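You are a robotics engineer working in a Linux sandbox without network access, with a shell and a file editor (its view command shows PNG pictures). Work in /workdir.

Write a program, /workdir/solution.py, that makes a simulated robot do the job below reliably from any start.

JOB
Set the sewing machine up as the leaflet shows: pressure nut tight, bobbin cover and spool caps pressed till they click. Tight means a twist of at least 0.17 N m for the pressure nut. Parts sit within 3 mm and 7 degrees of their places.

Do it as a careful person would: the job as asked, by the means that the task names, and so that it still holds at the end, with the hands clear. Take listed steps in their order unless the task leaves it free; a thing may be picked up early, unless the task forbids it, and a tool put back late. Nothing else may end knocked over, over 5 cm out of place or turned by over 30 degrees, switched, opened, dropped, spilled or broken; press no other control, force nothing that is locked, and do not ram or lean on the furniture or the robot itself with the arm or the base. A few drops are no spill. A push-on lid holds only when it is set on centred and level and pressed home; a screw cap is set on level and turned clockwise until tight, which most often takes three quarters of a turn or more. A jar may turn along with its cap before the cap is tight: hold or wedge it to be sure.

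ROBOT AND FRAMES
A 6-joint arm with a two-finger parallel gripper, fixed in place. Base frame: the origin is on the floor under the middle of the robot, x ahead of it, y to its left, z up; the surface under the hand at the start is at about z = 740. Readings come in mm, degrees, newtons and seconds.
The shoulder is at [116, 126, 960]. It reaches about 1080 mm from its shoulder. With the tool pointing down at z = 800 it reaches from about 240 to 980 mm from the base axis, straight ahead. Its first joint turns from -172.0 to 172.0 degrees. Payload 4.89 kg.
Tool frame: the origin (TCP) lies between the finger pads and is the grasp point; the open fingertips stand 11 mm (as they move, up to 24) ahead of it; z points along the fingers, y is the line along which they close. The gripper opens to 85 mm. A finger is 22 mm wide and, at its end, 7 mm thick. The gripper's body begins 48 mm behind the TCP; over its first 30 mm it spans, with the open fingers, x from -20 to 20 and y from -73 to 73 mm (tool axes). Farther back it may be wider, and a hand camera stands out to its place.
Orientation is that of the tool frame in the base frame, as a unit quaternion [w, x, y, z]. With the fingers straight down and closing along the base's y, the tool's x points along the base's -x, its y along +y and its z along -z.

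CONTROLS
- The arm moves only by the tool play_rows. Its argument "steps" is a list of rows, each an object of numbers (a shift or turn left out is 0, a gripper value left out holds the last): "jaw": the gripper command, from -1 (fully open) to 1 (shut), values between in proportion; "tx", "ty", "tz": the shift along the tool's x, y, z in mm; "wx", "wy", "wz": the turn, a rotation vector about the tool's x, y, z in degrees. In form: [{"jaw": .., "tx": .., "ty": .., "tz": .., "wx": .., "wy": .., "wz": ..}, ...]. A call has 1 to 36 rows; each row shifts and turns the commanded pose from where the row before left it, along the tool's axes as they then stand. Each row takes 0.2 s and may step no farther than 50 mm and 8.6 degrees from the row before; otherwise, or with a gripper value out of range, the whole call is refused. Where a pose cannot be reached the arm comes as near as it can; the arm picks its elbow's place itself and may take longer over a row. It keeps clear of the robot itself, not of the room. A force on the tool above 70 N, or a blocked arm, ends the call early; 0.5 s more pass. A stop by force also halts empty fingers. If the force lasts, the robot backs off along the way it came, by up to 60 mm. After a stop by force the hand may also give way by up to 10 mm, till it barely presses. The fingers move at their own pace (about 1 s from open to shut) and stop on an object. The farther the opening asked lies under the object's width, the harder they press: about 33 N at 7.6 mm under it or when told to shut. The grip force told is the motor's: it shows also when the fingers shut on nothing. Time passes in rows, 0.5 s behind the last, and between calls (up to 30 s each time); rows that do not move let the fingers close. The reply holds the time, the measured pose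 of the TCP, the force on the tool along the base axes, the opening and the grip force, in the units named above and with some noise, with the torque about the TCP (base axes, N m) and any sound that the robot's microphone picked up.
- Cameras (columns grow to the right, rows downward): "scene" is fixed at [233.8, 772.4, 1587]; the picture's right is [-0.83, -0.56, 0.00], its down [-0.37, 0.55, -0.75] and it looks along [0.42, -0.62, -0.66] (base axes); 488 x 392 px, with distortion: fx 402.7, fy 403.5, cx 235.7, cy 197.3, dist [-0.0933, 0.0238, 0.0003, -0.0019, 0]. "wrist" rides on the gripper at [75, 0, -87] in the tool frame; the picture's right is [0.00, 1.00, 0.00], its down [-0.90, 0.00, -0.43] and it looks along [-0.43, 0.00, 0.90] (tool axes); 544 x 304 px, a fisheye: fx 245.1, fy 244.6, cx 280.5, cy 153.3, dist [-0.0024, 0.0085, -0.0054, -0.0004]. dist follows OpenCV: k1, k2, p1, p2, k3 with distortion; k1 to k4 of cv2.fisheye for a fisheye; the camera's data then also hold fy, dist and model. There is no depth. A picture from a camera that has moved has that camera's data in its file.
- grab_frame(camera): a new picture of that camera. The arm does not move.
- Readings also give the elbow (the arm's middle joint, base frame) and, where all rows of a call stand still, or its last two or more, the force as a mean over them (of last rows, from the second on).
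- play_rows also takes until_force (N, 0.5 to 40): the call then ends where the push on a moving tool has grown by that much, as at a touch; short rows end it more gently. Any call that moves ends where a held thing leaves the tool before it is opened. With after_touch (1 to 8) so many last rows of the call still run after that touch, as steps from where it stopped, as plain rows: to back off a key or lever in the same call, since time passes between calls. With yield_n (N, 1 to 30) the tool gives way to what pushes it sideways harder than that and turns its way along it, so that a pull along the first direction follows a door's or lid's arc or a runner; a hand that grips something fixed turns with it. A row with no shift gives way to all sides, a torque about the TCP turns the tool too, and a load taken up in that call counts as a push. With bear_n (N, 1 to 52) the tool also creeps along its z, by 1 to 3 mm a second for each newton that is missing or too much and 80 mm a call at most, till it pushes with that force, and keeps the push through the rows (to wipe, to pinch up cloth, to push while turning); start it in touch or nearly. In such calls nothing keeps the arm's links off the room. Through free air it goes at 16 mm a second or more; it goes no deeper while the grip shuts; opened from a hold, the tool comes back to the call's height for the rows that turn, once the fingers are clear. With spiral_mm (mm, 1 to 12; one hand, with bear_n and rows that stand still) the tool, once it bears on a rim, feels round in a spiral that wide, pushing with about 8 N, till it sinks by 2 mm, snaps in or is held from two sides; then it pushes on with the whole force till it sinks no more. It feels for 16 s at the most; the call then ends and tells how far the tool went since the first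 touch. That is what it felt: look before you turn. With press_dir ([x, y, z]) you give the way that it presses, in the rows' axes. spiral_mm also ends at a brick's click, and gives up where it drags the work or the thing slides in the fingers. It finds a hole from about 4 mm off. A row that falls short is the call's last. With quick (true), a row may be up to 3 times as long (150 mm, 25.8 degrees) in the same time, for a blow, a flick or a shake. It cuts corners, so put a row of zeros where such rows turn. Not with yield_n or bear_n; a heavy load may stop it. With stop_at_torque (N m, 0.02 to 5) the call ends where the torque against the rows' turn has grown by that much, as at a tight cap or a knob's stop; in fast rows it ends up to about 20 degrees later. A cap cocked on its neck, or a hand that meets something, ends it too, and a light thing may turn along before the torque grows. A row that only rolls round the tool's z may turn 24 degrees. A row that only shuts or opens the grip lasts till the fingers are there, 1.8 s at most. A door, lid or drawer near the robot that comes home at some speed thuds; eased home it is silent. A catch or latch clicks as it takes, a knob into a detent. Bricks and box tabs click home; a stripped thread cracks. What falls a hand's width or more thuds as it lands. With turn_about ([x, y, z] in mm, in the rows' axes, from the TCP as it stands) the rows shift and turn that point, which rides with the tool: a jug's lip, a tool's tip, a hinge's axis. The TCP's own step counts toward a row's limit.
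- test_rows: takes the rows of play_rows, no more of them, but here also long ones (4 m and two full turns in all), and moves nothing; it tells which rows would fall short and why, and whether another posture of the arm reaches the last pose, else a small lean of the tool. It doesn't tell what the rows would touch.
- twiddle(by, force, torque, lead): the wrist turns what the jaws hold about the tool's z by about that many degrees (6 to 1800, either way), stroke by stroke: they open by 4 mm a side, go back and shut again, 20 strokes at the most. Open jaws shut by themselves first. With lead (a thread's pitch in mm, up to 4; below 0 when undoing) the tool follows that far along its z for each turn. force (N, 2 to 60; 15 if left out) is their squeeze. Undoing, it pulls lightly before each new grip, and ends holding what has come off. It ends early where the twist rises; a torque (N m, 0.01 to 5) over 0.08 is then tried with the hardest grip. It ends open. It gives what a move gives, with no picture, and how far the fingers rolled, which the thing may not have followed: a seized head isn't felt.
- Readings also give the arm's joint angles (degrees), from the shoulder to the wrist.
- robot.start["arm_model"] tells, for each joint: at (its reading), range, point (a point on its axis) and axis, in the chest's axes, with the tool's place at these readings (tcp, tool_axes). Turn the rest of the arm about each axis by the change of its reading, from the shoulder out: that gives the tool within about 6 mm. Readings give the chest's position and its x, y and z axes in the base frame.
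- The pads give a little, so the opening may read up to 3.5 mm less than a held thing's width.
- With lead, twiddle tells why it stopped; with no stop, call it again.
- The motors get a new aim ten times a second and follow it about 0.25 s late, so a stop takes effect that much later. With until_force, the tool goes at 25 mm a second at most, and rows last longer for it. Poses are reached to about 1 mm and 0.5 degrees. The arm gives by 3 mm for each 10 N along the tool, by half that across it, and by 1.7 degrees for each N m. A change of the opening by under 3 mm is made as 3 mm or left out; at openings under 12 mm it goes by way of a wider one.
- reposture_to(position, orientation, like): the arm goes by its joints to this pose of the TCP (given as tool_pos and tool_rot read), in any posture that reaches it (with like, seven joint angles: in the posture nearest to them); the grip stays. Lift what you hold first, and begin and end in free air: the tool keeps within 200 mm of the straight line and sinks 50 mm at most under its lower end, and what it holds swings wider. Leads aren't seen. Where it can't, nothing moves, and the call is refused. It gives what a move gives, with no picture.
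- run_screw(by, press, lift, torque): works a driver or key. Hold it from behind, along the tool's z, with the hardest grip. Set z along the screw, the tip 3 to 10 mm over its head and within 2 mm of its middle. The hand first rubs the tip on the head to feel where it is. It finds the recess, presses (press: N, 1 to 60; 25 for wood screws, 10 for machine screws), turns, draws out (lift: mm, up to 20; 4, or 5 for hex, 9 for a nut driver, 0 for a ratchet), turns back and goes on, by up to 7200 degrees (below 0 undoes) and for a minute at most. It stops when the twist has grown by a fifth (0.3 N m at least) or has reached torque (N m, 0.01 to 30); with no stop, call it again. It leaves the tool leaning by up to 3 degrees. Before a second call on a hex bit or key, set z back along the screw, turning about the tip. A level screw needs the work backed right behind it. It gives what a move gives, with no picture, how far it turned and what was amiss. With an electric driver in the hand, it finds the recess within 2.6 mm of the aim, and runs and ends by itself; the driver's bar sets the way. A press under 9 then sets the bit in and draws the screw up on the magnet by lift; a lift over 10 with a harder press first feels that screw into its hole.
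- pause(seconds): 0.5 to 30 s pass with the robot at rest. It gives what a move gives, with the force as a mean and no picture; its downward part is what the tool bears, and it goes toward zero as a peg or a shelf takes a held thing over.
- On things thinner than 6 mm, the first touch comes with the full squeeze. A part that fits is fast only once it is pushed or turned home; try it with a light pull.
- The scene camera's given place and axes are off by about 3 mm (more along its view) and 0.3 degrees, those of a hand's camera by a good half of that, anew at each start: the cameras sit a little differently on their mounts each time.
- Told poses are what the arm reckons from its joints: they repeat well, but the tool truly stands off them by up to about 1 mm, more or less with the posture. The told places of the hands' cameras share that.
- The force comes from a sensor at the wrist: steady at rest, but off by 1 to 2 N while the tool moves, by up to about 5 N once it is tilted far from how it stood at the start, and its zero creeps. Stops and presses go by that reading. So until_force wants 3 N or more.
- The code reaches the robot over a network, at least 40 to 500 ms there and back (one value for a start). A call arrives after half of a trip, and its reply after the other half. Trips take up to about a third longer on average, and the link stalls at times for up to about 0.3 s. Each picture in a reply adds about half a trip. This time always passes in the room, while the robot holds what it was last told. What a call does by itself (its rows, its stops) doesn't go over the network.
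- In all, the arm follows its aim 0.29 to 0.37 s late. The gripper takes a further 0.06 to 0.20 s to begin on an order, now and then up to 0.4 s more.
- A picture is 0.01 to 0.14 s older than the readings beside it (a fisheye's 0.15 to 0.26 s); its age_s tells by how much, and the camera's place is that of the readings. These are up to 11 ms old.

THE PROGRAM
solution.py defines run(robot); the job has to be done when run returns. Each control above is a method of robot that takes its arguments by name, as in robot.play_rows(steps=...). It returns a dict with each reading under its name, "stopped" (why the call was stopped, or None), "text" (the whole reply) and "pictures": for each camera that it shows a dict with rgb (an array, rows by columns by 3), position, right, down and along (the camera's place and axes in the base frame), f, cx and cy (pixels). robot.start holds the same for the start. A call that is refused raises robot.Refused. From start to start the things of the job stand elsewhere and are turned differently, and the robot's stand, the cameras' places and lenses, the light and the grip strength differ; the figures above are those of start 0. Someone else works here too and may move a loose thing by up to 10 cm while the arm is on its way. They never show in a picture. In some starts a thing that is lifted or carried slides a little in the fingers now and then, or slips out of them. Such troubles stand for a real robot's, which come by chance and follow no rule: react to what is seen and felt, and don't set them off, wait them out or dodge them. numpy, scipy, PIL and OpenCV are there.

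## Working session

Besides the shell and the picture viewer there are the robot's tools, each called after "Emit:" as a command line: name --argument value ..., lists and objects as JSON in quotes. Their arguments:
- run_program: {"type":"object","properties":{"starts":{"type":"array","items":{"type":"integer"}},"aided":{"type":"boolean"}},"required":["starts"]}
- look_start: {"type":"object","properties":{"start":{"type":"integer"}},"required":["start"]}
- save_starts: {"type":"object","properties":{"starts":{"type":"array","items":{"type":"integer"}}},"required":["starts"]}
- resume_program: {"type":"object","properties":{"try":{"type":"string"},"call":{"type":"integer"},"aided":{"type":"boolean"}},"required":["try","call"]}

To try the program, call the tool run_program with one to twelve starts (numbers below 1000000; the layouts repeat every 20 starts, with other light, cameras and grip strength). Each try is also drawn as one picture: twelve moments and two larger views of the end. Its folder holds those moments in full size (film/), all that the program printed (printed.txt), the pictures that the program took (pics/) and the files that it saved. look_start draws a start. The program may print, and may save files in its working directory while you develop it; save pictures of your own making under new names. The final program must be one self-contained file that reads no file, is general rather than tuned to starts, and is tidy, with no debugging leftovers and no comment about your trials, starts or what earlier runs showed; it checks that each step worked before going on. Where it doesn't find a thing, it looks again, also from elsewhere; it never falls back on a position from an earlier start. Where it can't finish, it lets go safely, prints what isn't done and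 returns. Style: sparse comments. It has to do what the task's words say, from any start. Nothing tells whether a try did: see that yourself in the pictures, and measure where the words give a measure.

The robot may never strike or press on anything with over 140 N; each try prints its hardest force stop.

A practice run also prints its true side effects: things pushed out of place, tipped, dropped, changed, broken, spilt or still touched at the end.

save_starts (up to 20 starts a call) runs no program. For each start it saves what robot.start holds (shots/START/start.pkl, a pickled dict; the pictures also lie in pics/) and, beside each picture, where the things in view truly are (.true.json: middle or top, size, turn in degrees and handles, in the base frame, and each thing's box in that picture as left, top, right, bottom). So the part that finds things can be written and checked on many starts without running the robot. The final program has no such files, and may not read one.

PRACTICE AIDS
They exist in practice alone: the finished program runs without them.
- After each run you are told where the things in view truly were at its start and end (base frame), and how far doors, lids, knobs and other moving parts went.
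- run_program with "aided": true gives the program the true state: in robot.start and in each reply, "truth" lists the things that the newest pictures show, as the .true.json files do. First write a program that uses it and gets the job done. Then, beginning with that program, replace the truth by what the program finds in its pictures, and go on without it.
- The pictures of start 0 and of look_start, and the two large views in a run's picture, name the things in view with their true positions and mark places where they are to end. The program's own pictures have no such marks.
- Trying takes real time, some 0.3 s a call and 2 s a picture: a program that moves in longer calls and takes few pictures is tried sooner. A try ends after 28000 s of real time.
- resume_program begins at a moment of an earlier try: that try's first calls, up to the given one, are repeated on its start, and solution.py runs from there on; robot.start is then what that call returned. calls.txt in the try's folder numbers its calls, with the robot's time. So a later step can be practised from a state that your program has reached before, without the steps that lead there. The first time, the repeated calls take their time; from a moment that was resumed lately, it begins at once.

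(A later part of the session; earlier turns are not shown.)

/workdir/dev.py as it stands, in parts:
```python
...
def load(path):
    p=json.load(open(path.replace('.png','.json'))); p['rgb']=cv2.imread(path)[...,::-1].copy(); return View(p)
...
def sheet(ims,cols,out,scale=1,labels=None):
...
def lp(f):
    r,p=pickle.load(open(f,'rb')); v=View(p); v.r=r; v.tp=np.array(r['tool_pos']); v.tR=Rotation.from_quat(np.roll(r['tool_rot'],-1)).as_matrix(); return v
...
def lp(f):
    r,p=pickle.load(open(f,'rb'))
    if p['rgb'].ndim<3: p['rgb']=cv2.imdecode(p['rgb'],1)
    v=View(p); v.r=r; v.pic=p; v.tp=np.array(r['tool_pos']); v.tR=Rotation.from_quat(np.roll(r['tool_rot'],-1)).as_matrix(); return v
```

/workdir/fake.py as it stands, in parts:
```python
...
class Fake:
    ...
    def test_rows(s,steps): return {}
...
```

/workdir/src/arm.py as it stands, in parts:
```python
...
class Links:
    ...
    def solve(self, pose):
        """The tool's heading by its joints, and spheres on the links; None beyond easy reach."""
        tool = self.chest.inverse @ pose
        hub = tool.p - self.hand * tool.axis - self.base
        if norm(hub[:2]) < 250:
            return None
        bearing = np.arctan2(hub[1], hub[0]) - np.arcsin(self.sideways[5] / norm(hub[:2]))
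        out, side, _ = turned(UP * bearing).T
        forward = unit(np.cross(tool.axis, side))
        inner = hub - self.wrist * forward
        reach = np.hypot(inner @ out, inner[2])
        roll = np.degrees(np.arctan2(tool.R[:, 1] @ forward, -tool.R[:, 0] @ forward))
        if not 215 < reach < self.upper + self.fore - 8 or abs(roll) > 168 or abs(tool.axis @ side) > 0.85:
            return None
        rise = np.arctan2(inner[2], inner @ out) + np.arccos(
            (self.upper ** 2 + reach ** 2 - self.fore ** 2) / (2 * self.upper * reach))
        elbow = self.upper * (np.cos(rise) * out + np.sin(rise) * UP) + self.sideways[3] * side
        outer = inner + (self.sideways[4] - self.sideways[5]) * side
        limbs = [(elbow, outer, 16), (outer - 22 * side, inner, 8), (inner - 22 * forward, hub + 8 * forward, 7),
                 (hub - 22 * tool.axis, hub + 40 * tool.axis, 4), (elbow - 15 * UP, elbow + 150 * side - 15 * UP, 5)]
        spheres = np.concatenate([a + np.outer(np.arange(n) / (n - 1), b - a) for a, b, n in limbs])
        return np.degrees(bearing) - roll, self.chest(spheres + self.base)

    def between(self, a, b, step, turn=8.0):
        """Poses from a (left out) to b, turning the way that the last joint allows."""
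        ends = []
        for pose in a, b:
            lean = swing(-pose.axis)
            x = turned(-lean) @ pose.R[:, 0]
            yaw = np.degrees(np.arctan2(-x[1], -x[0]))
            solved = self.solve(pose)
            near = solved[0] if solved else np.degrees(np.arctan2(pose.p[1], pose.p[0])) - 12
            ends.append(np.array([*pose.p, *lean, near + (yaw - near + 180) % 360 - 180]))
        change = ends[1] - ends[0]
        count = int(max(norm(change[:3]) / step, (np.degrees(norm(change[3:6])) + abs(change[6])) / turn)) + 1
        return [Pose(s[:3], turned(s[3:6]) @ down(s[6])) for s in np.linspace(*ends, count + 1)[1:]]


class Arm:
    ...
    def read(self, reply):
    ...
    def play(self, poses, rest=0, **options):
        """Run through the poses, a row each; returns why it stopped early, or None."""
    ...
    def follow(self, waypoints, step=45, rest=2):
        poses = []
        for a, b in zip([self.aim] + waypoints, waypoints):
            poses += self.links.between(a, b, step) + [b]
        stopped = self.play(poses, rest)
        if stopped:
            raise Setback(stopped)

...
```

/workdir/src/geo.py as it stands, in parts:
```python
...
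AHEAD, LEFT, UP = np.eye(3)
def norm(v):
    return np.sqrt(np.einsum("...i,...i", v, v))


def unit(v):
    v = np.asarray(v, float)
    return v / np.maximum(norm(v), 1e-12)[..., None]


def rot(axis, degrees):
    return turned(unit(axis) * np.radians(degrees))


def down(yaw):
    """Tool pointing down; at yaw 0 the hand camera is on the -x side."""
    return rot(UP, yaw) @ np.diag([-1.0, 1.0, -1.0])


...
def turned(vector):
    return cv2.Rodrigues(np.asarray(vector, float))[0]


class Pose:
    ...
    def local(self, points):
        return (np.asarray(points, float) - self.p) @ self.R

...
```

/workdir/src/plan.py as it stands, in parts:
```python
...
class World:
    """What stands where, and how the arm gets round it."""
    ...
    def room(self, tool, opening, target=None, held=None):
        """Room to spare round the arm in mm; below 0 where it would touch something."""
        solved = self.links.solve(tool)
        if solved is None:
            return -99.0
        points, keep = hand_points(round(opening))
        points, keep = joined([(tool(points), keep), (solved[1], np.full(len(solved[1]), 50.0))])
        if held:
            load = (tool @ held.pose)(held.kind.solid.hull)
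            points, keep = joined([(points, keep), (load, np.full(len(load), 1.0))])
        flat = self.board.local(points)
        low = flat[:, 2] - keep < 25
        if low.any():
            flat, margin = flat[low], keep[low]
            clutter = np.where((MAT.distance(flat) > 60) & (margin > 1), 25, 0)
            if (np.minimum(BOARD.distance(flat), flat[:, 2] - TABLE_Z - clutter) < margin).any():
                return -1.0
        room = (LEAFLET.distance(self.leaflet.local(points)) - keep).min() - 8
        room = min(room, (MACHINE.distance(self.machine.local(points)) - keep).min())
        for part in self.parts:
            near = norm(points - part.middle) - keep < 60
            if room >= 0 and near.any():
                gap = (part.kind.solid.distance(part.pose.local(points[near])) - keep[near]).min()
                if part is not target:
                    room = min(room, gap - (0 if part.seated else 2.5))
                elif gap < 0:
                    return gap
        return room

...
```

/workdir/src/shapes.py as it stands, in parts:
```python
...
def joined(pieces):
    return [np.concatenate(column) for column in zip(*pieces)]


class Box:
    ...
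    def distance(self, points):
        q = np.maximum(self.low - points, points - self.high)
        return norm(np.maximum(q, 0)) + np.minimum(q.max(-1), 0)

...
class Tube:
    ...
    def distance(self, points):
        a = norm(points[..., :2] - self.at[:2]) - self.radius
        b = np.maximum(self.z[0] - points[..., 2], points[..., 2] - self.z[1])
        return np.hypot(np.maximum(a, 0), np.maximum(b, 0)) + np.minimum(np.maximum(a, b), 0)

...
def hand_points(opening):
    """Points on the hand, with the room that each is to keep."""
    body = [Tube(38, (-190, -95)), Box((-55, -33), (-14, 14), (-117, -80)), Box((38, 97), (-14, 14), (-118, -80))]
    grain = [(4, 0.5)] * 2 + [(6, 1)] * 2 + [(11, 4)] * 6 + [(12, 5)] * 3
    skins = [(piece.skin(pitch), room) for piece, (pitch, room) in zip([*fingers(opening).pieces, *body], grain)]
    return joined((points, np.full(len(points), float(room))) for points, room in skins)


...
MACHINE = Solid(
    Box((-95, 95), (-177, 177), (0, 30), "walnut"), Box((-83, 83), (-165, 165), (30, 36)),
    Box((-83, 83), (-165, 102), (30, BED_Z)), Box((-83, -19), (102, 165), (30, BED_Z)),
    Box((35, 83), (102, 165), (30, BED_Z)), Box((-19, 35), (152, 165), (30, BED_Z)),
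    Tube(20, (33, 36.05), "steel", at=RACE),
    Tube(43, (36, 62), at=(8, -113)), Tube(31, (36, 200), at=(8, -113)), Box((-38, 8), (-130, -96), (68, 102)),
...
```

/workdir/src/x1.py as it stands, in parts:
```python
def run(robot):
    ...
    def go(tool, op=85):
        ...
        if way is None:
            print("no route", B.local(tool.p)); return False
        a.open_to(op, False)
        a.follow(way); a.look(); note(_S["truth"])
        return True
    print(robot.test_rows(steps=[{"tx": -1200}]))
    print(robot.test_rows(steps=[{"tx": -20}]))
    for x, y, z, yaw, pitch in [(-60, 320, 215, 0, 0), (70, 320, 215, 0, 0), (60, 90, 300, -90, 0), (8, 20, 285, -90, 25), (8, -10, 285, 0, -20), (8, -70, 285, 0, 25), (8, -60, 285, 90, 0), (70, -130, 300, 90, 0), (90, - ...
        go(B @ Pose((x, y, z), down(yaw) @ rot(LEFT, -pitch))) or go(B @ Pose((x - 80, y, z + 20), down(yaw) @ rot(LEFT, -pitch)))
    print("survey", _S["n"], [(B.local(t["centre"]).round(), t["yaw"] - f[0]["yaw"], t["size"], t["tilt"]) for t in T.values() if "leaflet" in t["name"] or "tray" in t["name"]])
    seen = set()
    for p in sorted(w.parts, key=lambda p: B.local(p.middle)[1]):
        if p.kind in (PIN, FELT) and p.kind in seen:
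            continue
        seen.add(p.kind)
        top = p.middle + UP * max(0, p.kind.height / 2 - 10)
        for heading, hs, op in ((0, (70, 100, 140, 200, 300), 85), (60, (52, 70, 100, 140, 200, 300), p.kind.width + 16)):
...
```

```bash
cd /workdir && cat > src/devlog.py <<'EOF'


import pickle, time
_S = dict(n=0, calls=0, truth=None, file=None)
def _say(*a):
    if _S["file"] is None:
        _S["file"] = open("log.txt", "w", buffering=1)
    print(*a, file=_S["file"])
def LOG(what, arm=None, reply=None, *more):
    if what == "reply":
        _S["calls"] += 1
        extra = {k: v for k, v in reply.items() if k not in ("text", "truth", "pictures", "tool_pos", "tool_rot", "contact_force", "moment", "grip_width", "grip_force", "time", "joint angles", "elbow", "chest position", "chest axes", "arm_model", "stopped", "mean force") and "allow" not in k and "stopped in" not in k}
        _say("   .%d t%.0f" % (_S["calls"] - 1, reply["time"]), reply["tool_pos"], "F", reply["contact_force"], "w", reply["grip_width"], reply["grip_force"], (reply["stopped"] or "").split("; the comm")[0].replace("the force on the tool changed by as much as was asked", "touch"), extra or "")
    elif what == "call":
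        _S["calls"] += 1
    elif what == "look":
        _S["calls"] += 1
        _S["n"] += 1
        _S["truth"] = reply.get("truth")
        r = {k: v for k, v in arm.reply.items() if k not in ("pictures", "truth")}
        r["truth"] = reply.get("truth")
        r["correction"] = arm.correction
        pic = dict(list(reply["pictures"].values())[0])
        pic["rgb"] = cv2.imencode(".png", pic["rgb"])[1]
        pickle.dump((r, pic), open("s%03d.pkl" % _S["n"], "wb"))
        _say("   pic", _S["n"], "cpu %.0f" % time.process_time())
    else:
        _say("  >", what, *[np.round(m, 2) if isinstance(m, (float, np.ndarray, tuple)) else m for m in (arm, reply, *more) if m is not None])
EOF
cat > src/x2.py <<'EOF'


def run(robot):
    a = Arm(robot)
    f = [t for t in robot.start["truth"] if t["name"] == "spool felt"]
    R = rot(UP, f[0]["yaw"] + 90)
    B = Pose(np.mean([t["centre"] for t in f], 0) - R @ [-85, -280, 11], R)
    w = World(a.links, B)
    stud = B([8, 59, 245])
    base = a.links.chest(a.links.base)
    def tool_for(o, s, z):
        d = (stud - base)[:2]
        bearing = np.arctan2(d[1], d[0]) - np.arcsin((7 + s) / norm(d))
        out, side, _ = turned(UP * bearing).T
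        return Pose(stud - o * out - s * side + 100 * out + 127 * side + UP * (z - 242), down(np.degrees(bearing) + 90))
    a.follow([a.aim + UP * 1, tool_for(0, 0, 380), tool_for(0, 0, 110)])
    for o, s in [(41, 0), (55, 0), (25, 0), (0, 0), (-30, 0), (-60, 0), (0, -30), (0, -55), (30, -30), (30, 30), (0, 30), (0, 60), (-5, 95), (-5, 127), (-5, 160), (-30, 127), (30, 60)]:
        a.follow([tool_for(o, s, 110)], rest=0)
        top = 108 if o < -20 and s < 50 else 78
        a.follow([tool_for(o, s, top)], 8)
        for z in np.arange(top, 20, -1.5):
            t = tool_for(o, s, z)
            pts = B.local(t(hand_points(85)[0]))
            if MACHINE.distance(pts).min() < 1.5 or pts[:, 2].min() < 22:
                print(o, s, "free to", z); break
            a.play([t])
            if "leant" in a.reply["text"]:
                print(o, s, "touch at", z, [k[4:16] for k in a.reply if "leant" in k]); break
        a.follow([tool_for(o, s, 110)], rest=0)
EOF
cat src/geo.py src/devlog.py src/shapes.py src/arm.py src/plan.py src/x2.py > solution.py; python3 fake.py 6 | tail -20
```

```text
41 0 free to 39.0
55 0 free to 39.0
25 0 free to 39.0
0 0 free to 39.0
-30 0 free to 39.0
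-60 0 free to 30.0
0 -30 free to 30.0
0 -55 free to 30.0
30 -30 free to 30.0
30 30 free to 48.0
0 30 free to 48.0
0 60 free to 48.0
-5 95 free to 48.0
-5 127 free to 48.0
-5 160 free to 78.0
-30 127 free to 48.0
30 60 free to 48.0
```

Emit:
run_program --starts '[26]' --aided true

```text
start 26: the program ran to its end; ended at 429 s after 404 calls; force stops 0; side effects: none; picture: runs/010_start26/film.png
truly, at the start (base frame, mm): bobbin case middle [631.0, -249.0, 757.0], turned -56.0 degrees; full bobbin middle [469.0, -200.0, 750.0], turned 56.0 degrees; empty bobbin middle [364.0, -306.0, 751.0], turned 101.0 degrees; presser spring middle [668.0, -309.0, 760.0], turned 147.0 degrees; spool pin middle [176.0, -776.0, 786.0], turned -135.0 degrees; spool felt middle [186.0, -589.0, 761.0], turned -135.0 degrees; teal spool middle [158.0, -535.0, 771.0], turned -4.0 degrees; spool pin middle [119.0, -720.0, 786.0], turned -135.0 degrees; spool felt middle [137.0, -638.0, 761.0], turned -135.0 degrees; pink spool middle [330.0, -771.0, 771.0], turned 74.0 degrees; bobbin cover middle [566.0, -150.0, 756.0], turned -73.0 degrees; pressure nut middle [721.0, -344.0, 757.0], turned 2.0 degrees; spool cap middle [248.0, -689.0, 757.0], turned 5.0 degrees; spool cap middle [43.0, -696.0, 757.0], turned 132.0 degrees; sewing machine middle [418.0, -477.0, 872.0], turned -135.0 degrees
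truly, at the end (base frame, mm): bobbin case middle [631.0, -249.0, 757.0], turned -56.0 degrees; full bobbin middle [469.0, -200.0, 750.0], turned 57.0 degrees; empty bobbin middle [364.0, -306.0, 751.0], turned 101.0 degrees; presser spring middle [668.0, -309.0, 760.0], turned 147.0 degrees; spool felt middle [186.0, -589.0, 761.0], turned -135.0 degrees; teal spool middle [158.0, -535.0, 771.0], turned -4.0 degrees; spool felt middle [137.0, -638.0, 761.0], turned -135.0 degrees; bobbin cover middle [566.0, -150.0, 756.0], turned -73.0 degrees; pressure nut middle [721.0, -343.0, 757.0], turned 2.0 degrees; spool cap middle [43.0, -696.0, 757.0], turned 132.0 degrees; sewing machine middle [418.0, -477.0, 872.0], turned -135.0 degrees; sewing machine board middle [419.0, -476.0, 753.0], turned -135.0 degrees; sewing machine leaflet middle [856.0, -517.0, 873.0], turned -152.0 degrees
41 0 touch at 55.5 ['forearm lean']
55 0 touch at 43.5 ['forearm lean']
25 0 touch at 63.0 ['forearm lean']
0 0 touch at 63.0 ['forearm lean']
-30 0 touch at 51.0 ['forearm lean']
-60 0 touch at 31.5 ['forearm lean']
0 -30 touch at 55.5 ['forearm lean']
0 -55 free to 30.0
30 -30 touch at 52.5 ['forearm lean']
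30 30 touch at 52.5 ['forearm lean']
0 30 touch at 57.0 ['forearm lean']
0 60 free to 48.0
-5 95 free to 48.0
-5 127 free to 48.0
-5 160 free to 78.0
-30 127 free to 48.0
30 60 free to 48.0
```

```bash
cd /workdir && python3 - <<'EOF'
import re
s=open('src/arm.py').read()
old=s[s.index("        limbs = [(elbow, outer, 16)"):s.index("    def between")]
new='''        limbs = [(elbow, outer + 12 * unit(outer - elbow), 18, 64), (outer, inner, 7, 51),
                 (inner - 22 * forward, hub + 8 * forward, 7, 51), (hub - 22 * tool.axis, hub + 40 * tool.axis, 4, 51),
                 (elbow, elbow + 150 * side, 5, 85)]
        spheres, radii = joined((a + np.outer(np.arange(n) / (n - 1), b - a), [r] * n) for a, b, n, r in limbs)
        return np.degrees(bearing) - roll, self.chest(spheres + self.base), radii

'''
open('src/arm.py','w').write(s.replace(old,new))
s=open('src/plan.py').read()
s=s.replace("(solved[1], np.full(len(solved[1]), 50.0))","solved[1:]")
open('src/plan.py','w').write(s)
s=open('src/x1.py').read()
s=re.sub(r"    print\(robot.test_rows.*\n","",s).replace("print(","_say(")
s=s.replace("go(B @ Pose((x, y, z), down(yaw) @ rot(LEFT, -pitch))) or go(B @ Pose((x - 80, y, z + 20), down(yaw) @ rot(LEFT, -pitch)))",
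"t = B @ Pose((x, y, z), down(yaw) @ rot(LEFT, -pitch)); d = unit(t.p * [1, 1, 0])\n        any(go(t + d * k + UP * h) for k in (0, -40, 40, -80, 80, -130, -180) for h in (0, 50))")
open('src/x1.py','w').write(s)
EOF
cat src/geo.py src/devlog.py src/shapes.py src/arm.py src/plan.py src/x1.py > solution.py; for n in 9 13; do python3 fake.py $n; grep -c "no r" /tmp/f/log.txt; grep survey /tmp/f/log.txt | cut -c1-20; done
```

```text
5
survey 11 []
309
survey 11 []
```

Emit:
run_program --starts '[29,32,33,35,36,37,38,23,40,27,28,34]' --aided true

```text
start 29: the program ran to its end; ended at 160 s after 71 calls; force stops 0; side effects: none; picture: runs/011_start29/film.png
truly, at the start (base frame, mm): bobbin case middle [84.0, 983.0, 757.0], turned 159.0 degrees; full bobbin middle [1.0, 841.0, 756.0], turned -132.0 degrees; empty bobbin middle [168.0, 779.0, 756.0], turned -11.0 degrees; presser spring middle [124.0, 796.0, 760.0], turned -65.0 degrees; spool pin middle [635.0, 388.0, 786.0], turned -45.0 degrees; spool felt middle [447.0, 398.0, 761.0], turned -45.0 degrees; teal spool middle [585.0, 490.0, 771.0], turned -89.0 degrees; spool pin middle [578.0, 331.0, 786.0], turned -45.0 degrees; spool felt middle [497.0, 349.0, 761.0], turned -45.0 degrees; pink spool middle [544.0, 296.0, 771.0], turned 81.0 degrees; bobbin cover middle [83.0, 860.0, 761.0], turned 148.0 degrees; pressure nut middle [237.0, 837.0, 757.0], turned -82.0 degrees; spool cap middle [554.0, 591.0, 757.0], turned -93.0 degrees
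truly, at the end (base frame, mm): bobbin case middle [84.0, 983.0, 757.0], turned 159.0 degrees; full bobbin middle [1.0, 841.0, 756.0], turned -132.0 degrees; empty bobbin middle [168.0, 779.0, 756.0], turned -11.0 degrees; spool pin middle [635.0, 388.0, 786.0], turned -45.0 degrees; spool felt middle [447.0, 398.0, 761.0], turned -45.0 degrees; teal spool middle [585.0, 490.0, 771.0], turned -89.0 degrees; spool pin middle [578.0, 331.0, 786.0], turned -45.0 degrees; spool felt middle [497.0, 349.0, 761.0], turned -45.0 degrees; pink spool middle [544.0, 296.0, 771.0], turned 81.0 degrees; bobbin cover middle [83.0, 860.0, 761.0], turned 148.0 degrees; pressure nut middle [237.0, 837.0, 757.0], turned -82.0 degrees; spool cap middle [554.0, 591.0, 757.0], turned -93.0 degrees; sewing machine leaflet middle [385.0, 1045.0, 873.0], turned -59.0 degrees; sewing machine board middle [334.0, 632.0, 753.0], turned -45.0 degrees

start 32: the program ran to its end; ended at 141 s after 70 calls; force stops 0; side effects: none; picture: runs/011_start32/film.png
truly, at the start (base frame, mm): bobbin case middle [800.0, -132.0, 757.0], turned -19.0 degrees; full bobbin middle [971.0, -160.0, 756.0], turned 80.0 degrees; empty bobbin middle [675.0, -97.0, 756.0], turned -81.0 degrees; spool pin middle [388.0, -635.0, 786.0], turned -135.0 degrees; spool felt middle [398.0, -448.0, 761.0], turned -135.0 degrees; teal spool middle [420.0, -496.0, 771.0], turned 97.0 degrees; spool pin middle [331.0, -578.0, 786.0], turned -135.0 degrees; spool felt middle [349.0, -497.0, 761.0], turned -135.0 degrees; pink spool middle [319.0, -386.0, 754.0], turned 44.0 degrees; bobbin cover middle [912.0, -38.0, 756.0], turned 45.0 degrees; pressure nut middle [629.0, -158.0, 757.0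], turned -106.0 degrees; spool cap middle [558.0, -630.0, 754.0], turned -15.0 degrees; spool cap middle [306.0, -614.0, 757.0], turned 137.0 degrees
truly, at the end (base frame, mm): bobbin case middle [800.0, -132.0, 757.0], turned -19.0 degrees; full bobbin middle [971.0, -160.0, 756.0], turned 80.0 degrees; empty bobbin middle [675.0, -97.0, 756.0], turned -81.0 degrees; presser spring middle [844.0, -68.0, 760.0], turned -67.0 degrees; spool pin middle [388.0, -635.0, 786.0], turned -135.0 degrees; spool felt middle [398.0, -448.0, 761.0], turned -135.0 degrees; teal spool middle [420.0, -496.0, 771.0], turned 97.0 degrees; spool pin middle [331.0, -578.0, 786.0], turned -135.0 degrees; spool felt middle [349.0, -497.0, 761.0], turned -135.0 degrees; pink spool middle [319.0, -386.0, 754.0], turned 44.0 degrees; bobbin cover middle [912.0, -38.0, 756.0], turned 45.0 degrees; pressure nut middle [629.0, -158.0, 757.0], turned -106.0 degrees; spool cap middle [558.0, -630.0, 754.0], turned -15.0 degrees; spool cap middle [306.0, -614.0, 757.0], turned 137.0 degrees; sewing machine leaflet middle [1064.0, -334.0, 873.0], turned -123.0 degrees; sewing machine board middle [632.0, -334.0, 753.0], turned -135.0 degrees

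start 33: the program ran to its end; ended at 90 s after 46 calls; force stops 0; side effects: none; picture: runs/011_start33/film.png
truly, at the start (base frame, mm): bobbin case middle [506.0, 749.0, 757.0], turned 14.0 degrees; full bobbin middle [486.0, 400.0, 756.0], turned 81.0 degrees; empty bobbin middle [601.0, 607.0, 756.0], turned 46.0 degrees; spool pin middle [673.0, -25.0, 786.0], turned -90.0 degrees; spool felt middle [548.0, 115.0, 761.0], turned -90.0 degrees; teal spool middle [750.0, -96.0, 754.0], turned 0.0 degrees; spool pin middle [593.0, -25.0, 786.0], turned -90.0 degrees; spool felt middle [548.0, 45.0, 761.0], turned -90.0 degrees; pink spool middle [491.0, 22.0, 771.0], turned 131.0 degrees; bobbin cover middle [635.0, 772.0, 756.0], turned -159.0 degrees; pressure nut middle [721.0, 655.0, 757.0], turned -151.0 degrees; spool cap middle [722.0, 141.0, 757.0], turned 13.0 degrees; spool cap middle [777.0, 30.0, 757.0], turned 55.0 degrees; sewing machine middle [633.0, 358.0, 872.0], turned -90.0 degrees
truly, at the end (base frame, mm): bobbin case middle [506.0, 749.0, 757.0], turned 14.0 degrees; full bobbin middle [486.0, 400.0, 756.0], turned 81.0 degrees; empty bobbin middle [601.0, 607.0, 756.0], turned 46.0 degrees; spool felt middle [548.0, 115.0, 761.0], turned -90.0 degrees; spool felt middle [548.0, 45.0, 761.0], turned -90.0 degrees; pink spool middle [491.0, 22.0, 771.0], turned 131.0 degrees; bobbin cover middle [635.0, 772.0, 756.0], turned -159.0 degrees; pressure nut middle [721.0, 655.0, 757.0], turned -151.0 degrees; spool cap middle [722.0, 141.0, 757.0], turned 13.0 degrees; spool cap middle [777.0, 30.0, 757.0], turned 55.0 degrees; sewing machine middle [633.0, 358.0, 872.0], turned -90.0 degrees; sewing machine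 board middle [633.0, 360.0, 753.0], turned -90.0 degrees; pink tray middle [758.0, -195.0, 751.0], turned 0.0 degrees

start 35: the program ran to its end; ended at 155 s after 70 calls; force stops 0; side effects: none; picture: runs/011_start35/film.png
truly, at the start (base frame, mm): bobbin case middle [855.0, 246.0, 757.0], turned -154.0 degrees; full bobbin middle [637.0, 147.0, 756.0], turned -143.0 degrees; empty bobbin middle [587.0, 201.0, 756.0], turned 125.0 degrees; presser spring middle [606.0, -25.0, 760.0], turned -109.0 degrees; spool pin middle [773.0, -475.0, 786.0], turned -90.0 degrees; spool felt middle [648.0, -335.0, 761.0], turned -90.0 degrees; teal spool middle [546.0, -269.0, 754.0], turned 88.0 degrees; spool pin middle [693.0, -475.0, 786.0], turned -90.0 degrees; spool felt middle [648.0, -405.0, 761.0], turned -90.0 degrees; pink spool middle [728.0, -399.0, 771.0], turned -144.0 degrees; bobbin cover middle [778.0, 133.0, 756.0], turned 165.0 degrees; pressure nut middle [655.0, 320.0, 757.0], turned -25.0 degrees; spool cap middle [893.0, -314.0, 753.0], turned -26.0 degrees; spool cap middle [729.0, -483.0, 757.0], turned -165.0 degrees
truly, at the end (base frame, mm): bobbin case middle [855.0, 246.0, 757.0], turned -154.0 degrees; full bobbin middle [637.0, 147.0, 756.0], turned -143.0 degrees; empty bobbin middle [587.0, 201.0, 756.0], turned 125.0 degrees; presser spring middle [606.0, -25.0, 760.0], turned -109.0 degrees; spool pin middle [773.0, -475.0, 786.0], turned -90.0 degrees; spool felt middle [648.0, -335.0, 761.0], turned -90.0 degrees; teal spool middle [546.0, -269.0, 754.0], turned 88.0 degrees; spool pin middle [693.0, -475.0, 786.0], turned -90.0 degrees; spool felt middle [648.0, -405.0, 761.0], turned -90.0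 degrees; pink spool middle [728.0, -399.0, 771.0], turned -144.0 degrees; bobbin cover middle [778.0, 133.0, 756.0], turned 165.0 degrees; pressure nut middle [655.0, 320.0, 757.0], turned -25.0 degrees; spool cap middle [893.0, -314.0, 753.0], turned -26.0 degrees; spool cap middle [729.0, -483.0, 757.0], turned -165.0 degrees; sewing machine leaflet middle [1028.0, 149.0, 873.0], turned -86.0 degrees; sewing machine board middle [733.0, -90.0, 753.0], turned -90.0 degrees

start 36: the program ran to its end; ended at 125 s after 70 calls; force stops 0; side effects: none; picture: runs/011_start36/film.png
truly, at the start (base frame, mm): bobbin case middle [422.0, -353.0, 757.0], turned -152.0 degrees; full bobbin middle [441.0, -303.0, 751.0], turned -150.0 degrees; empty bobbin middle [833.0, -160.0, 756.0], turned 150.0 degrees; spool pin middle [282.0, -741.0, 786.0], turned -135.0 degrees; spool felt middle [292.0, -554.0, 761.0], turned -135.0 degrees; teal spool middle [238.0, -808.0, 755.0], turned 140.0 degrees; spool pin middle [225.0, -684.0, 786.0], turned -135.0 degrees; spool felt middle [243.0, -603.0, 761.0], turned -135.0 degrees; pink spool middle [163.0, -642.0, 771.0], turned 33.0 degrees; bobbin cover middle [793.0, -201.0, 762.0], turned 121.0 degrees; pressure nut middle [892.0, -221.0, 757.0], turned 159.0 degrees; spool cap middle [340.0, -765.0, 757.0], turned 5.0 degrees; spool cap middle [221.0, -538.0, 757.0], turned 39.0 degrees; sewing machine middle [524.0, -441.0, 872.0], turned -135.0 degrees
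truly, at the end (base frame, mm): bobbin case middle [422.0, -353.0, 757.0], turned -152.0 degrees; full bobbin middle [441.0, -303.0, 751.0], turned -150.0 degrees; empty bobbin middle [833.0, -160.0, 756.0], turned 150.0 degrees; presser spring middle [887.0, -273.0, 760.0], turned -143.0 degrees; spool pin middle [282.0, -741.0, 786.0], turned -135.0 degrees; spool felt middle [292.0, -554.0, 761.0], turned -135.0 degrees; teal spool middle [238.0, -808.0, 755.0], turned 140.0 degrees; spool pin middle [225.0, -684.0, 786.0], turned -135.0 degrees; spool felt middle [243.0, -603.0, 761.0], turned -135.0 degrees; pink spool middle [163.0, -642.0, 771.0], turned 33.0 degrees; bobbin cover middle [793.0, -201.0, 762.0], turned 121.0 degrees; pressure nut middle [892.0, -221.0, 757.0], turned 159.0 degrees; spool cap middle [340.0, -765.0, 757.0], turned 5.0 degrees; spool cap middle [221.0, -538.0, 757.0], turned 39.0 degrees; sewing machine leaflet middle [968.0, -485.0, 873.0], turned -146.0 degrees; sewing machine board middle [525.0, -440.0, 753.0], turned -135.0 degrees

start 37: the program ran to its end; ended at 127 s after 70 calls; force stops 0; side effects: none; picture: runs/011_start37/film.png
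truly, at the start (base frame, mm): bobbin case middle [592.0, -114.0, 757.0], turned -149.0 degrees; full bobbin middle [289.0, -354.0, 756.0], turned 62.0 degrees; empty bobbin middle [496.0, -265.0, 756.0], turned 50.0 degrees; presser spring middle [481.0, -174.0, 760.0], turned -130.0 degrees; spool pin middle [140.0, -741.0, 786.0], turned -135.0 degrees; spool felt middle [151.0, -554.0, 761.0], turned -135.0 degrees; teal spool middle [243.0, -391.0, 771.0], turned 150.0 degrees; spool pin middle [84.0, -684.0, 786.0], turned -135.0 degrees; spool felt middle [101.0, -603.0, 761.0], turned -135.0 degrees; pink spool middle [316.0, -765.0, 754.0], turned 39.0 degrees; bobbin cover middle [518.0, -84.0, 754.0], turned -47.0 degrees; pressure nut middle [583.0, -180.0, 757.0], turned -146.0 degrees; spool cap middle [196.0, -699.0, 757.0], turned 85.0 degrees; spool cap middle [190.0, -791.0, 757.0], turned -33.0 degrees; sewing machine middle [383.0, -442.0, 872.0], turned -135.0 degrees
truly, at the end (base frame, mm): bobbin case middle [592.0, -114.0, 757.0], turned -149.0 degrees; full bobbin middle [289.0, -354.0, 756.0], turned 62.0 degrees; empty bobbin middle [496.0, -265.0, 756.0], turned 50.0 degrees; presser spring middle [481.0, -174.0, 760.0], turned -130.0 degrees; spool pin middle [140.0, -741.0, 786.0], turned -135.0 degrees; teal spool middle [243.0, -391.0, 771.0], turned 150.0 degrees; pink spool middle [316.0, -765.0, 754.0], turned 39.0 degrees; bobbin cover middle [518.0, -84.0, 754.0], turned -47.0 degrees; pressure nut middle [583.0, -180.0, 757.0], turned -146.0 degrees; spool cap middle [190.0, -791.0, 757.0], turned -33.0 degrees; sewing machine leaflet middle [757.0, -462.0, 873.0], turned -132.0 degrees; sewing machine board middle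 [384.0, -440.0, 753.0], turned -135.0 degrees; sewing machine middle [383.0, -442.0, 872.0], turned -135.0 degrees

start 38: the program ran to its end; ended at 125 s after 70 calls; force stops 0; side effects: none; picture: runs/011_start38/film.png
truly, at the start (base frame, mm): bobbin case middle [476.0, -199.0, 755.0], turned -8.0 degrees; full bobbin middle [711.0, -369.0, 756.0], turned -102.0 degrees; empty bobbin middle [550.0, -273.0, 756.0], turned 108.0 degrees; presser spring middle [605.0, -317.0, 760.0], turned 12.0 degrees; spool felt middle [151.0, -624.0, 761.0], turned -135.0 degrees; teal spool middle [316.0, -764.0, 771.0], turned 53.0 degrees; spool pin middle [84.0, -755.0, 786.0], turned -135.0 degrees; spool felt middle [101.0, -674.0, 761.0], turned -135.0 degrees; pink spool middle [228.0, -477.0, 771.0], turned 175.0 degrees; bobbin cover middle [580.0, -153.0, 756.0], turned -175.0 degrees; pressure nut middle [603.0, -259.0, 757.0], turned 49.0 degrees; spool cap middle [165.0, -509.0, 754.0], turned 105.0 degrees; spool cap middle [60.0, -608.0, 753.0], turned 72.0 degrees
truly, at the end (base frame, mm): bobbin case middle [476.0, -199.0, 755.0], turned -8.0 degrees; full bobbin middle [711.0, -369.0, 756.0], turned -102.0 degrees; empty bobbin middle [550.0, -273.0, 756.0], turned 108.0 degrees; presser spring middle [605.0, -317.0, 760.0], turned 12.0 degrees; pink spool middle [228.0, -477.0, 771.0], turned 175.0 degrees; bobbin cover middle [580.0, -153.0, 756.0], turned -175.0 degrees; pressure nut middle [603.0, -259.0, 757.0], turned 49.0 degrees; spool cap middle [165.0, -509.0, 754.0], turned 105.0 degrees; spool cap middle [60.0, -608.0, 753.0], turned 72.0 degrees; sewing machine board middle [384.0, -511.0, 753.0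], turned -135.0 degrees; sewing machine leaflet middle [814.0, -527.0, 873.0], turned -136.0 degrees; sewing machine middle [383.0, -512.0, 872.0], turned -135.0 degrees

start 23: the simulator could not run this start; take another

start 40: the program ran to its end; ended at 128 s after 70 calls; force stops 0; side effects: none; picture: runs/011_start40/film.png
truly, at the start (base frame, mm): bobbin case middle [527.0, 270.0, 757.0], turned 96.0 degrees; full bobbin middle [522.0, 400.0, 756.0], turned -116.0 degrees; empty bobbin middle [596.0, 386.0, 756.0], turned 173.0 degrees; presser spring middle [770.0, 409.0, 760.0], turned 8.0 degrees; spool pin middle [673.0, -325.0, 786.0], turned -90.0 degrees; spool felt middle [548.0, -185.0, 761.0], turned -90.0 degrees; teal spool middle [722.0, -202.0, 771.0], turned -106.0 degrees; spool pin middle [593.0, -325.0, 786.0], turned -90.0 degrees; spool felt middle [548.0, -255.0, 761.0], turned -90.0 degrees; pink spool middle [821.0, -262.0, 754.0], turned -84.0 degrees; bobbin cover middle [678.0, 440.0, 756.0], turned 93.0 degrees; pressure nut middle [762.0, 224.0, 757.0], turned 77.0 degrees; spool cap middle [549.0, -343.0, 757.0], turned 166.0 degrees; spool cap middle [598.0, -226.0, 757.0], turned 178.0 degrees
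truly, at the end (base frame, mm): bobbin case middle [597.0, 264.0, 757.0], turned 87.0 degrees; full bobbin middle [522.0, 400.0, 756.0], turned -116.0 degrees; empty bobbin middle [596.0, 386.0, 756.0], turned 173.0 degrees; presser spring middle [770.0, 409.0, 760.0], turned 8.0 degrees; spool pin middle [673.0, -325.0, 786.0], turned -90.0 degrees; pink spool middle [821.0, -262.0, 754.0], turned -84.0 degrees; bobbin cover middle [678.0, 440.0, 756.0], turned 93.0 degrees; pressure nut middle [762.0, 224.0, 757.0], turned 77.0 degrees; sewing machine leaflet middle [916.0, 318.0, 873.0], turned -90.0 degrees; sewing machine board middle [633.0, 60.0, 753.0], turned -90.0 degrees; sewing machine middle [633.0, 58.0, 872.0], turned -90.0 degrees

start 27: the program ran to its end; ended at 135 s after 70 calls; force stops 0; side effects: none; picture: runs/011_start27/film.png
truly, at the start (base frame, mm): bobbin case middle [601.0, 475.0, 757.0], turned 75.0 degrees; full bobbin middle [552.0, 479.0, 756.0], turned 60.0 degrees; empty bobbin middle [504.0, 155.0, 756.0], turned -44.0 degrees; spool pin middle [673.0, -275.0, 786.0], turned -90.0 degrees; spool felt middle [548.0, -135.0, 761.0], turned -90.0 degrees; teal spool middle [689.0, -156.0, 771.0], turned -94.0 degrees; spool pin middle [593.0, -275.0, 786.0], turned -90.0 degrees; spool felt middle [548.0, -205.0, 761.0], turned -90.0 degrees; pink spool middle [639.0, -259.0, 771.0], turned 9.0 degrees; bobbin cover middle [683.0, 508.0, 756.0], turned -40.0 degrees; pressure nut middle [660.0, 374.0, 757.0], turned -129.0 degrees; spool cap middle [640.0, -315.0, 757.0], turned 180.0 degrees; spool cap middle [474.0, -155.0, 753.0], turned -27.0 degrees
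truly, at the end (base frame, mm): bobbin case middle [601.0, 475.0, 757.0], turned 75.0 degrees; full bobbin middle [552.0, 479.0, 756.0], turned 60.0 degrees; empty bobbin middle [518.0, 128.0, 756.0], turned -41.0 degrees; presser spring middle [722.0, 321.0, 760.0], turned -105.0 degrees; spool felt middle [548.0, -205.0, 761.0], turned -90.0 degrees; pink spool middle [639.0, -259.0, 771.0], turned 9.0 degrees; bobbin cover middle [683.0, 508.0, 756.0], turned -40.0 degrees; pressure nut middle [660.0, 374.0, 757.0], turned -129.0 degrees; spool cap middle [640.0, -315.0, 757.0], turned 180.0 degrees; sewing machine leaflet middle [958.0, 380.0, 873.0], turned -108.0 degrees; sewing machine board middle [633.0, 110.0, 753.0], turned -90.0 degrees; sewing machine middle [633.0, 108.0, 872.0], turned -90.0 degrees

start 28: the program ran to its end; ended at 132 s after 70 calls; force stops 0; side effects: none; picture: runs/011_start28/film.png
truly, at the start (base frame, mm): bobbin case middle [609.0, -288.0, 757.0], turned 26.0 degrees; full bobbin middle [624.0, -526.0, 756.0], turned 98.0 degrees; empty bobbin middle [758.0, -341.0, 756.0], turned -79.0 degrees; presser spring middle [434.0, -362.0, 760.0], turned 107.0 degrees; spool pin middle [246.0, -776.0, 786.0], turned -135.0 degrees; spool felt middle [257.0, -589.0, 761.0], turned -135.0 degrees; teal spool middle [371.0, -783.0, 771.0], turned 141.0 degrees; spool pin middle [190.0, -720.0, 786.0], turned -135.0 degrees; spool felt middle [207.0, -638.0, 761.0], turned -135.0 degrees; pink spool middle [180.0, -773.0, 771.0], turned 74.0 degrees; bobbin cover middle [827.0, -223.0, 756.0], turned 48.0 degrees; pressure nut middle [506.0, -280.0, 757.0], turned -81.0 degrees; spool cap middle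 [326.0, -685.0, 757.0], turned 58.0 degrees; spool cap middle [325.0, -822.0, 757.0], turned -20.0 degrees
truly, at the end (base frame, mm): bobbin case middle [609.0, -288.0, 757.0], turned 26.0 degrees; full bobbin middle [624.0, -526.0, 756.0], turned 98.0 degrees; empty bobbin middle [758.0, -341.0, 756.0], turned -79.0 degrees; presser spring middle [434.0, -362.0, 760.0], turned 107.0 degrees; spool pin middle [246.0, -776.0, 786.0], turned -135.0 degrees; spool felt middle [257.0, -589.0, 761.0], turned -135.0 degrees; teal spool middle [371.0, -783.0, 771.0], turned 141.0 degrees; spool pin middle [190.0, -720.0, 786.0], turned -135.0 degrees; spool felt middle [207.0, -638.0, 761.0], turned -135.0 degrees; pink spool middle [180.0, -773.0, 771.0], turned 74.0 degrees; bobbin cover middle [827.0, -223.0, 756.0], turned 48.0 degrees; pressure nut middle [506.0, -280.0, 757.0], turned -81.0 degrees; spool cap middle [326.0, -685.0, 757.0], turned 58.0 degrees; spool cap middle [325.0, -822.0, 757.0], turned -20.0 degrees; sewing machine leaflet middle [895.0, -520.0, 873.0], turned -125.0 degrees; sewing machine board middle [490.0, -476.0, 753.0], turned -135.0 degrees

start 34: the program ran to its end; ended at 157 s after 70 calls; force stops 0; side effects: none; picture: runs/011_start34/film.png
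truly, at the start (base frame, mm): bobbin case middle [565.0, 403.0, 757.0], turned -114.0 degrees; full bobbin middle [713.0, 218.0, 756.0], turned 3.0 degrees; empty bobbin middle [493.0, -35.0, 756.0], turned -100.0 degrees; presser spring middle [505.0, 149.0, 760.0], turned -122.0 degrees; spool pin middle [673.0, -375.0, 786.0], turned -90.0 degrees; spool felt middle [548.0, -235.0, 761.0], turned -90.0 degrees; teal spool middle [639.0, -416.0, 771.0], turned 124.0 degrees; spool pin middle [593.0, -375.0, 786.0], turned -90.0 degrees; spool felt middle [548.0, -305.0, 761.0], turned -90.0 degrees; pink spool middle [495.0, -278.0, 771.0], turned -41.0 degrees; bobbin cover middle [568.0, 259.0, 756.0], turned -116.0 degrees; pressure nut middle [717.0, 287.0, 757.0], turned -125.0 degrees; spool cap middle [677.0, -293.0, 757.0], turned 0.0 degrees; spool cap middle [766.0, -354.0, 757.0], turned 37.0 degrees; sewing machine middle [633.0, 8.0, 872.0], turned -90.0 degrees
truly, at the end (base frame, mm): bobbin case middle [565.0, 403.0, 757.0], turned -114.0 degrees; full bobbin middle [713.0, 218.0, 756.0], turned 3.0 degrees; empty bobbin middle [493.0, -35.0, 756.0], turned -100.0 degrees; presser spring middle [505.0, 149.0, 760.0], turned -122.0 degrees; spool pin middle [673.0, -375.0, 786.0], turned -90.0 degrees; spool felt middle [548.0, -235.0, 761.0], turned -90.0 degrees; teal spool middle [639.0, -416.0, 771.0], turned 124.0 degrees; spool pin middle [593.0, -375.0, 786.0], turned -90.0 degrees; spool felt middle [548.0, -305.0, 761.0], turned -90.0 degrees; pink spool middle [495.0, -278.0, 771.0], turned -41.0 degrees; bobbin cover middle [568.0, 259.0, 756.0], turned -116.0 degrees; pressure nut middle [717.0, 287.0, 757.0], turned -125.0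 degrees; spool cap middle [677.0, -293.0, 757.0], turned 0.0 degrees; spool cap middle [766.0, -354.0, 757.0], turned 37.0 degrees; sewing machine leaflet middle [949.0, 261.0, 873.0], turned -75.0 degrees; sewing machine board middle [633.0, 10.0, 753.0], turned -90.0 degrees
```

```bash
cd /workdir; grep -l leant runs/011*/log.txt; grep -h survey runs/011*/log.txt | sed 's/array//g; s/\[420.0, 193.0, 265.0\]//; s/\[170.0, 100.0, 22.0\]//'
```

```text
survey 11 [(([352., 273., 123.]), -6.0, , 0), (([ 125., -555.,    1.]), 90.0, , 0)]
survey 11 [(([325., 270., 123.]), -18.0, , 0), (([ 125., -555.,    1.]), 90.0, , 0)]
survey 11 [(([318., 255., 123.]), 10.0, , 0), (([ 125., -555.,    1.]), 90.0, , 0)]
survey 11 [(([328., 256., 123.]), -14.0, , 0), (([ 125., -555.,    1.]), 90.0, , 0)]
survey 11 [(([305., 306., 123.]), 12.0, , 0), (([ 125., -554.,    1.]), 90.0, , 0)]
survey 11 [(([293., 305., 123.]), -11.0, , 0), (([ 125., -555.,    1.]), 90.0, , 0)]
survey 11 [(([316., 251., 123.]), 15.0, , 0), (([ 125., -555.,    1.]), 90.0, , 0)]
survey 11 [(([295., 239., 123.]), 4.0, , 0), (([ 125., -555.,    1.]), 90.0, , 0)]
survey 11 [(([344., 281., 123.]), -11.0, , 0), (([ 125., -554.,    1.]), 90.0, , 0)]
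survey 11 [(([279., 249., 123.]), 3.0, , 0), (([ 125., -555.,    1.]), 90.0, , 0)]
survey 11 [(([315., 293., 123.]), -1.0, , 0), (([ 125., -555.,    1.]), 90.0, , 0)]
survey 11 [(([283., 258., 123.]), 0.0, , 0), (([ 125., -555.,    1.]), 90.0, , 0)]
```

```bash
cd /workdir; ls runs/011_start23 | wc -l; tail -3 runs/011_start23/log.txt; tail -2 runs/011_start33/log.txt; python3 -c "
from dev import *
r='runs/011_start35'
s=pickle.load(open(r+'/start.pkl','rb'))
ims=[s['pictures']['wrist']['rgb']]+[lp(r+'/s%03d.pkl'%n).rgb for n in range(1,12)]
sheet(ims,3,'v/a.png',1,range(12))
for r in sorted(glob.glob('runs/0[01][19]_start*')):
    s=pickle.load(open(r+'/start.pkl','rb')); p=s['pictures']['wrist']; print(r,p['f'],p['cx'],p['rgb'].shape,p['model'],s['pictures']['scene']['rgb'].shape,s['pictures']['scene']['model'], s['arm_model']['point'][0], s['chest position'])
"
```

```text
28
no route [-83.32559544 412.61109217 265.80762114]
no route [-63.229406   487.61109217 265.80762114]
no route [ -8.32559544 542.51490274 265.80762114]
no route [  2.         262.         265.80762114]
no route [-148.          412.          265.80762114]
runs/009_start22 245.1 280.5 (304, 544, 3) fisheye (392, 488, 3) radial [60.0, 0.0, 0.0] [-0.0, -0.2, 960.0]
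runs/009_start25 245.1 280.5 (304, 544, 3) fisheye (392, 488, 3) radial [60.0, 0.0, 0.0] [-0.0, -0.1, 960.2]
runs/009_start26 245.1 280.5 (304, 544, 3) fisheye (392, 488, 3) radial [60.0, 0.0, 0.0] [-0.1, -0.0, 960.0]
runs/011_start23 245.1 280.5 (304, 544, 3) fisheye (392, 488, 3) radial [60.0, 0.0, 0.0] [0.3, -0.0, 960.0]
runs/011_start27 245.1 280.5 (304, 544, 3) fisheye (392, 488, 3) radial [60.0, 0.0, 0.0] [0.1, 0.1, 959.7]
runs/011_start28 245.1 280.5 (304, 544, 3) fisheye (392, 488, 3) radial [60.0, 0.0, 0.0] [-0.1, -0.1, 960.0]
runs/011_start29 245.1 280.5 (304, 544, 3) fisheye (392, 488, 3) radial [60.0, 0.0, 0.0] [-0.1, 0.0, 960.0]
runs/011_start32 245.1 280.5 (304, 544, 3) fisheye (392, 488, 3) radial [60.0, 0.0, 0.0] [-0.0, -0.2, 960.0]
runs/011_start33 245.1 280.5 (304, 544, 3) fisheye (392, 488, 3) radial [60.0, 0.0, 0.0] [0.0, -0.1, 960.0]
runs/011_start34 245.1 280.5 (304, 544, 3) fisheye (392, 488, 3) radial [60.0, 0.0, 0.0] [-0.0, 0.0, 959.9]
runs/011_start35 245.1 280.5 (304, 544, 3) fisheye (392, 488, 3) radial [60.0, 0.0, 0.0] [0.0, 0.1, 959.9]
runs/011_start36 245.1 280.5 (304, 544, 3) fisheye (392, 488, 3) radial [60.0, 0.0, 0.0] [0.1, -0.0, 959.9]
runs/011_start37 245.1 280.5 (304, 544, 3) fisheye (392, 488, 3) radial [60.0, 0.0, 0.0] [-0.1, 0.0, 960.0]
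runs/011_start38 245.1 280.5 (304, 544, 3) fisheye (392, 488, 3) radial [60.0, 0.0, 0.0] [-0.0, -0.2, 960.0]
runs/011_start40 245.1 280.5 (304, 544, 3) fisheye (392, 488, 3) radial [60.0, 0.0, 0.0] [-0.1, 0.1, 960.0]
```

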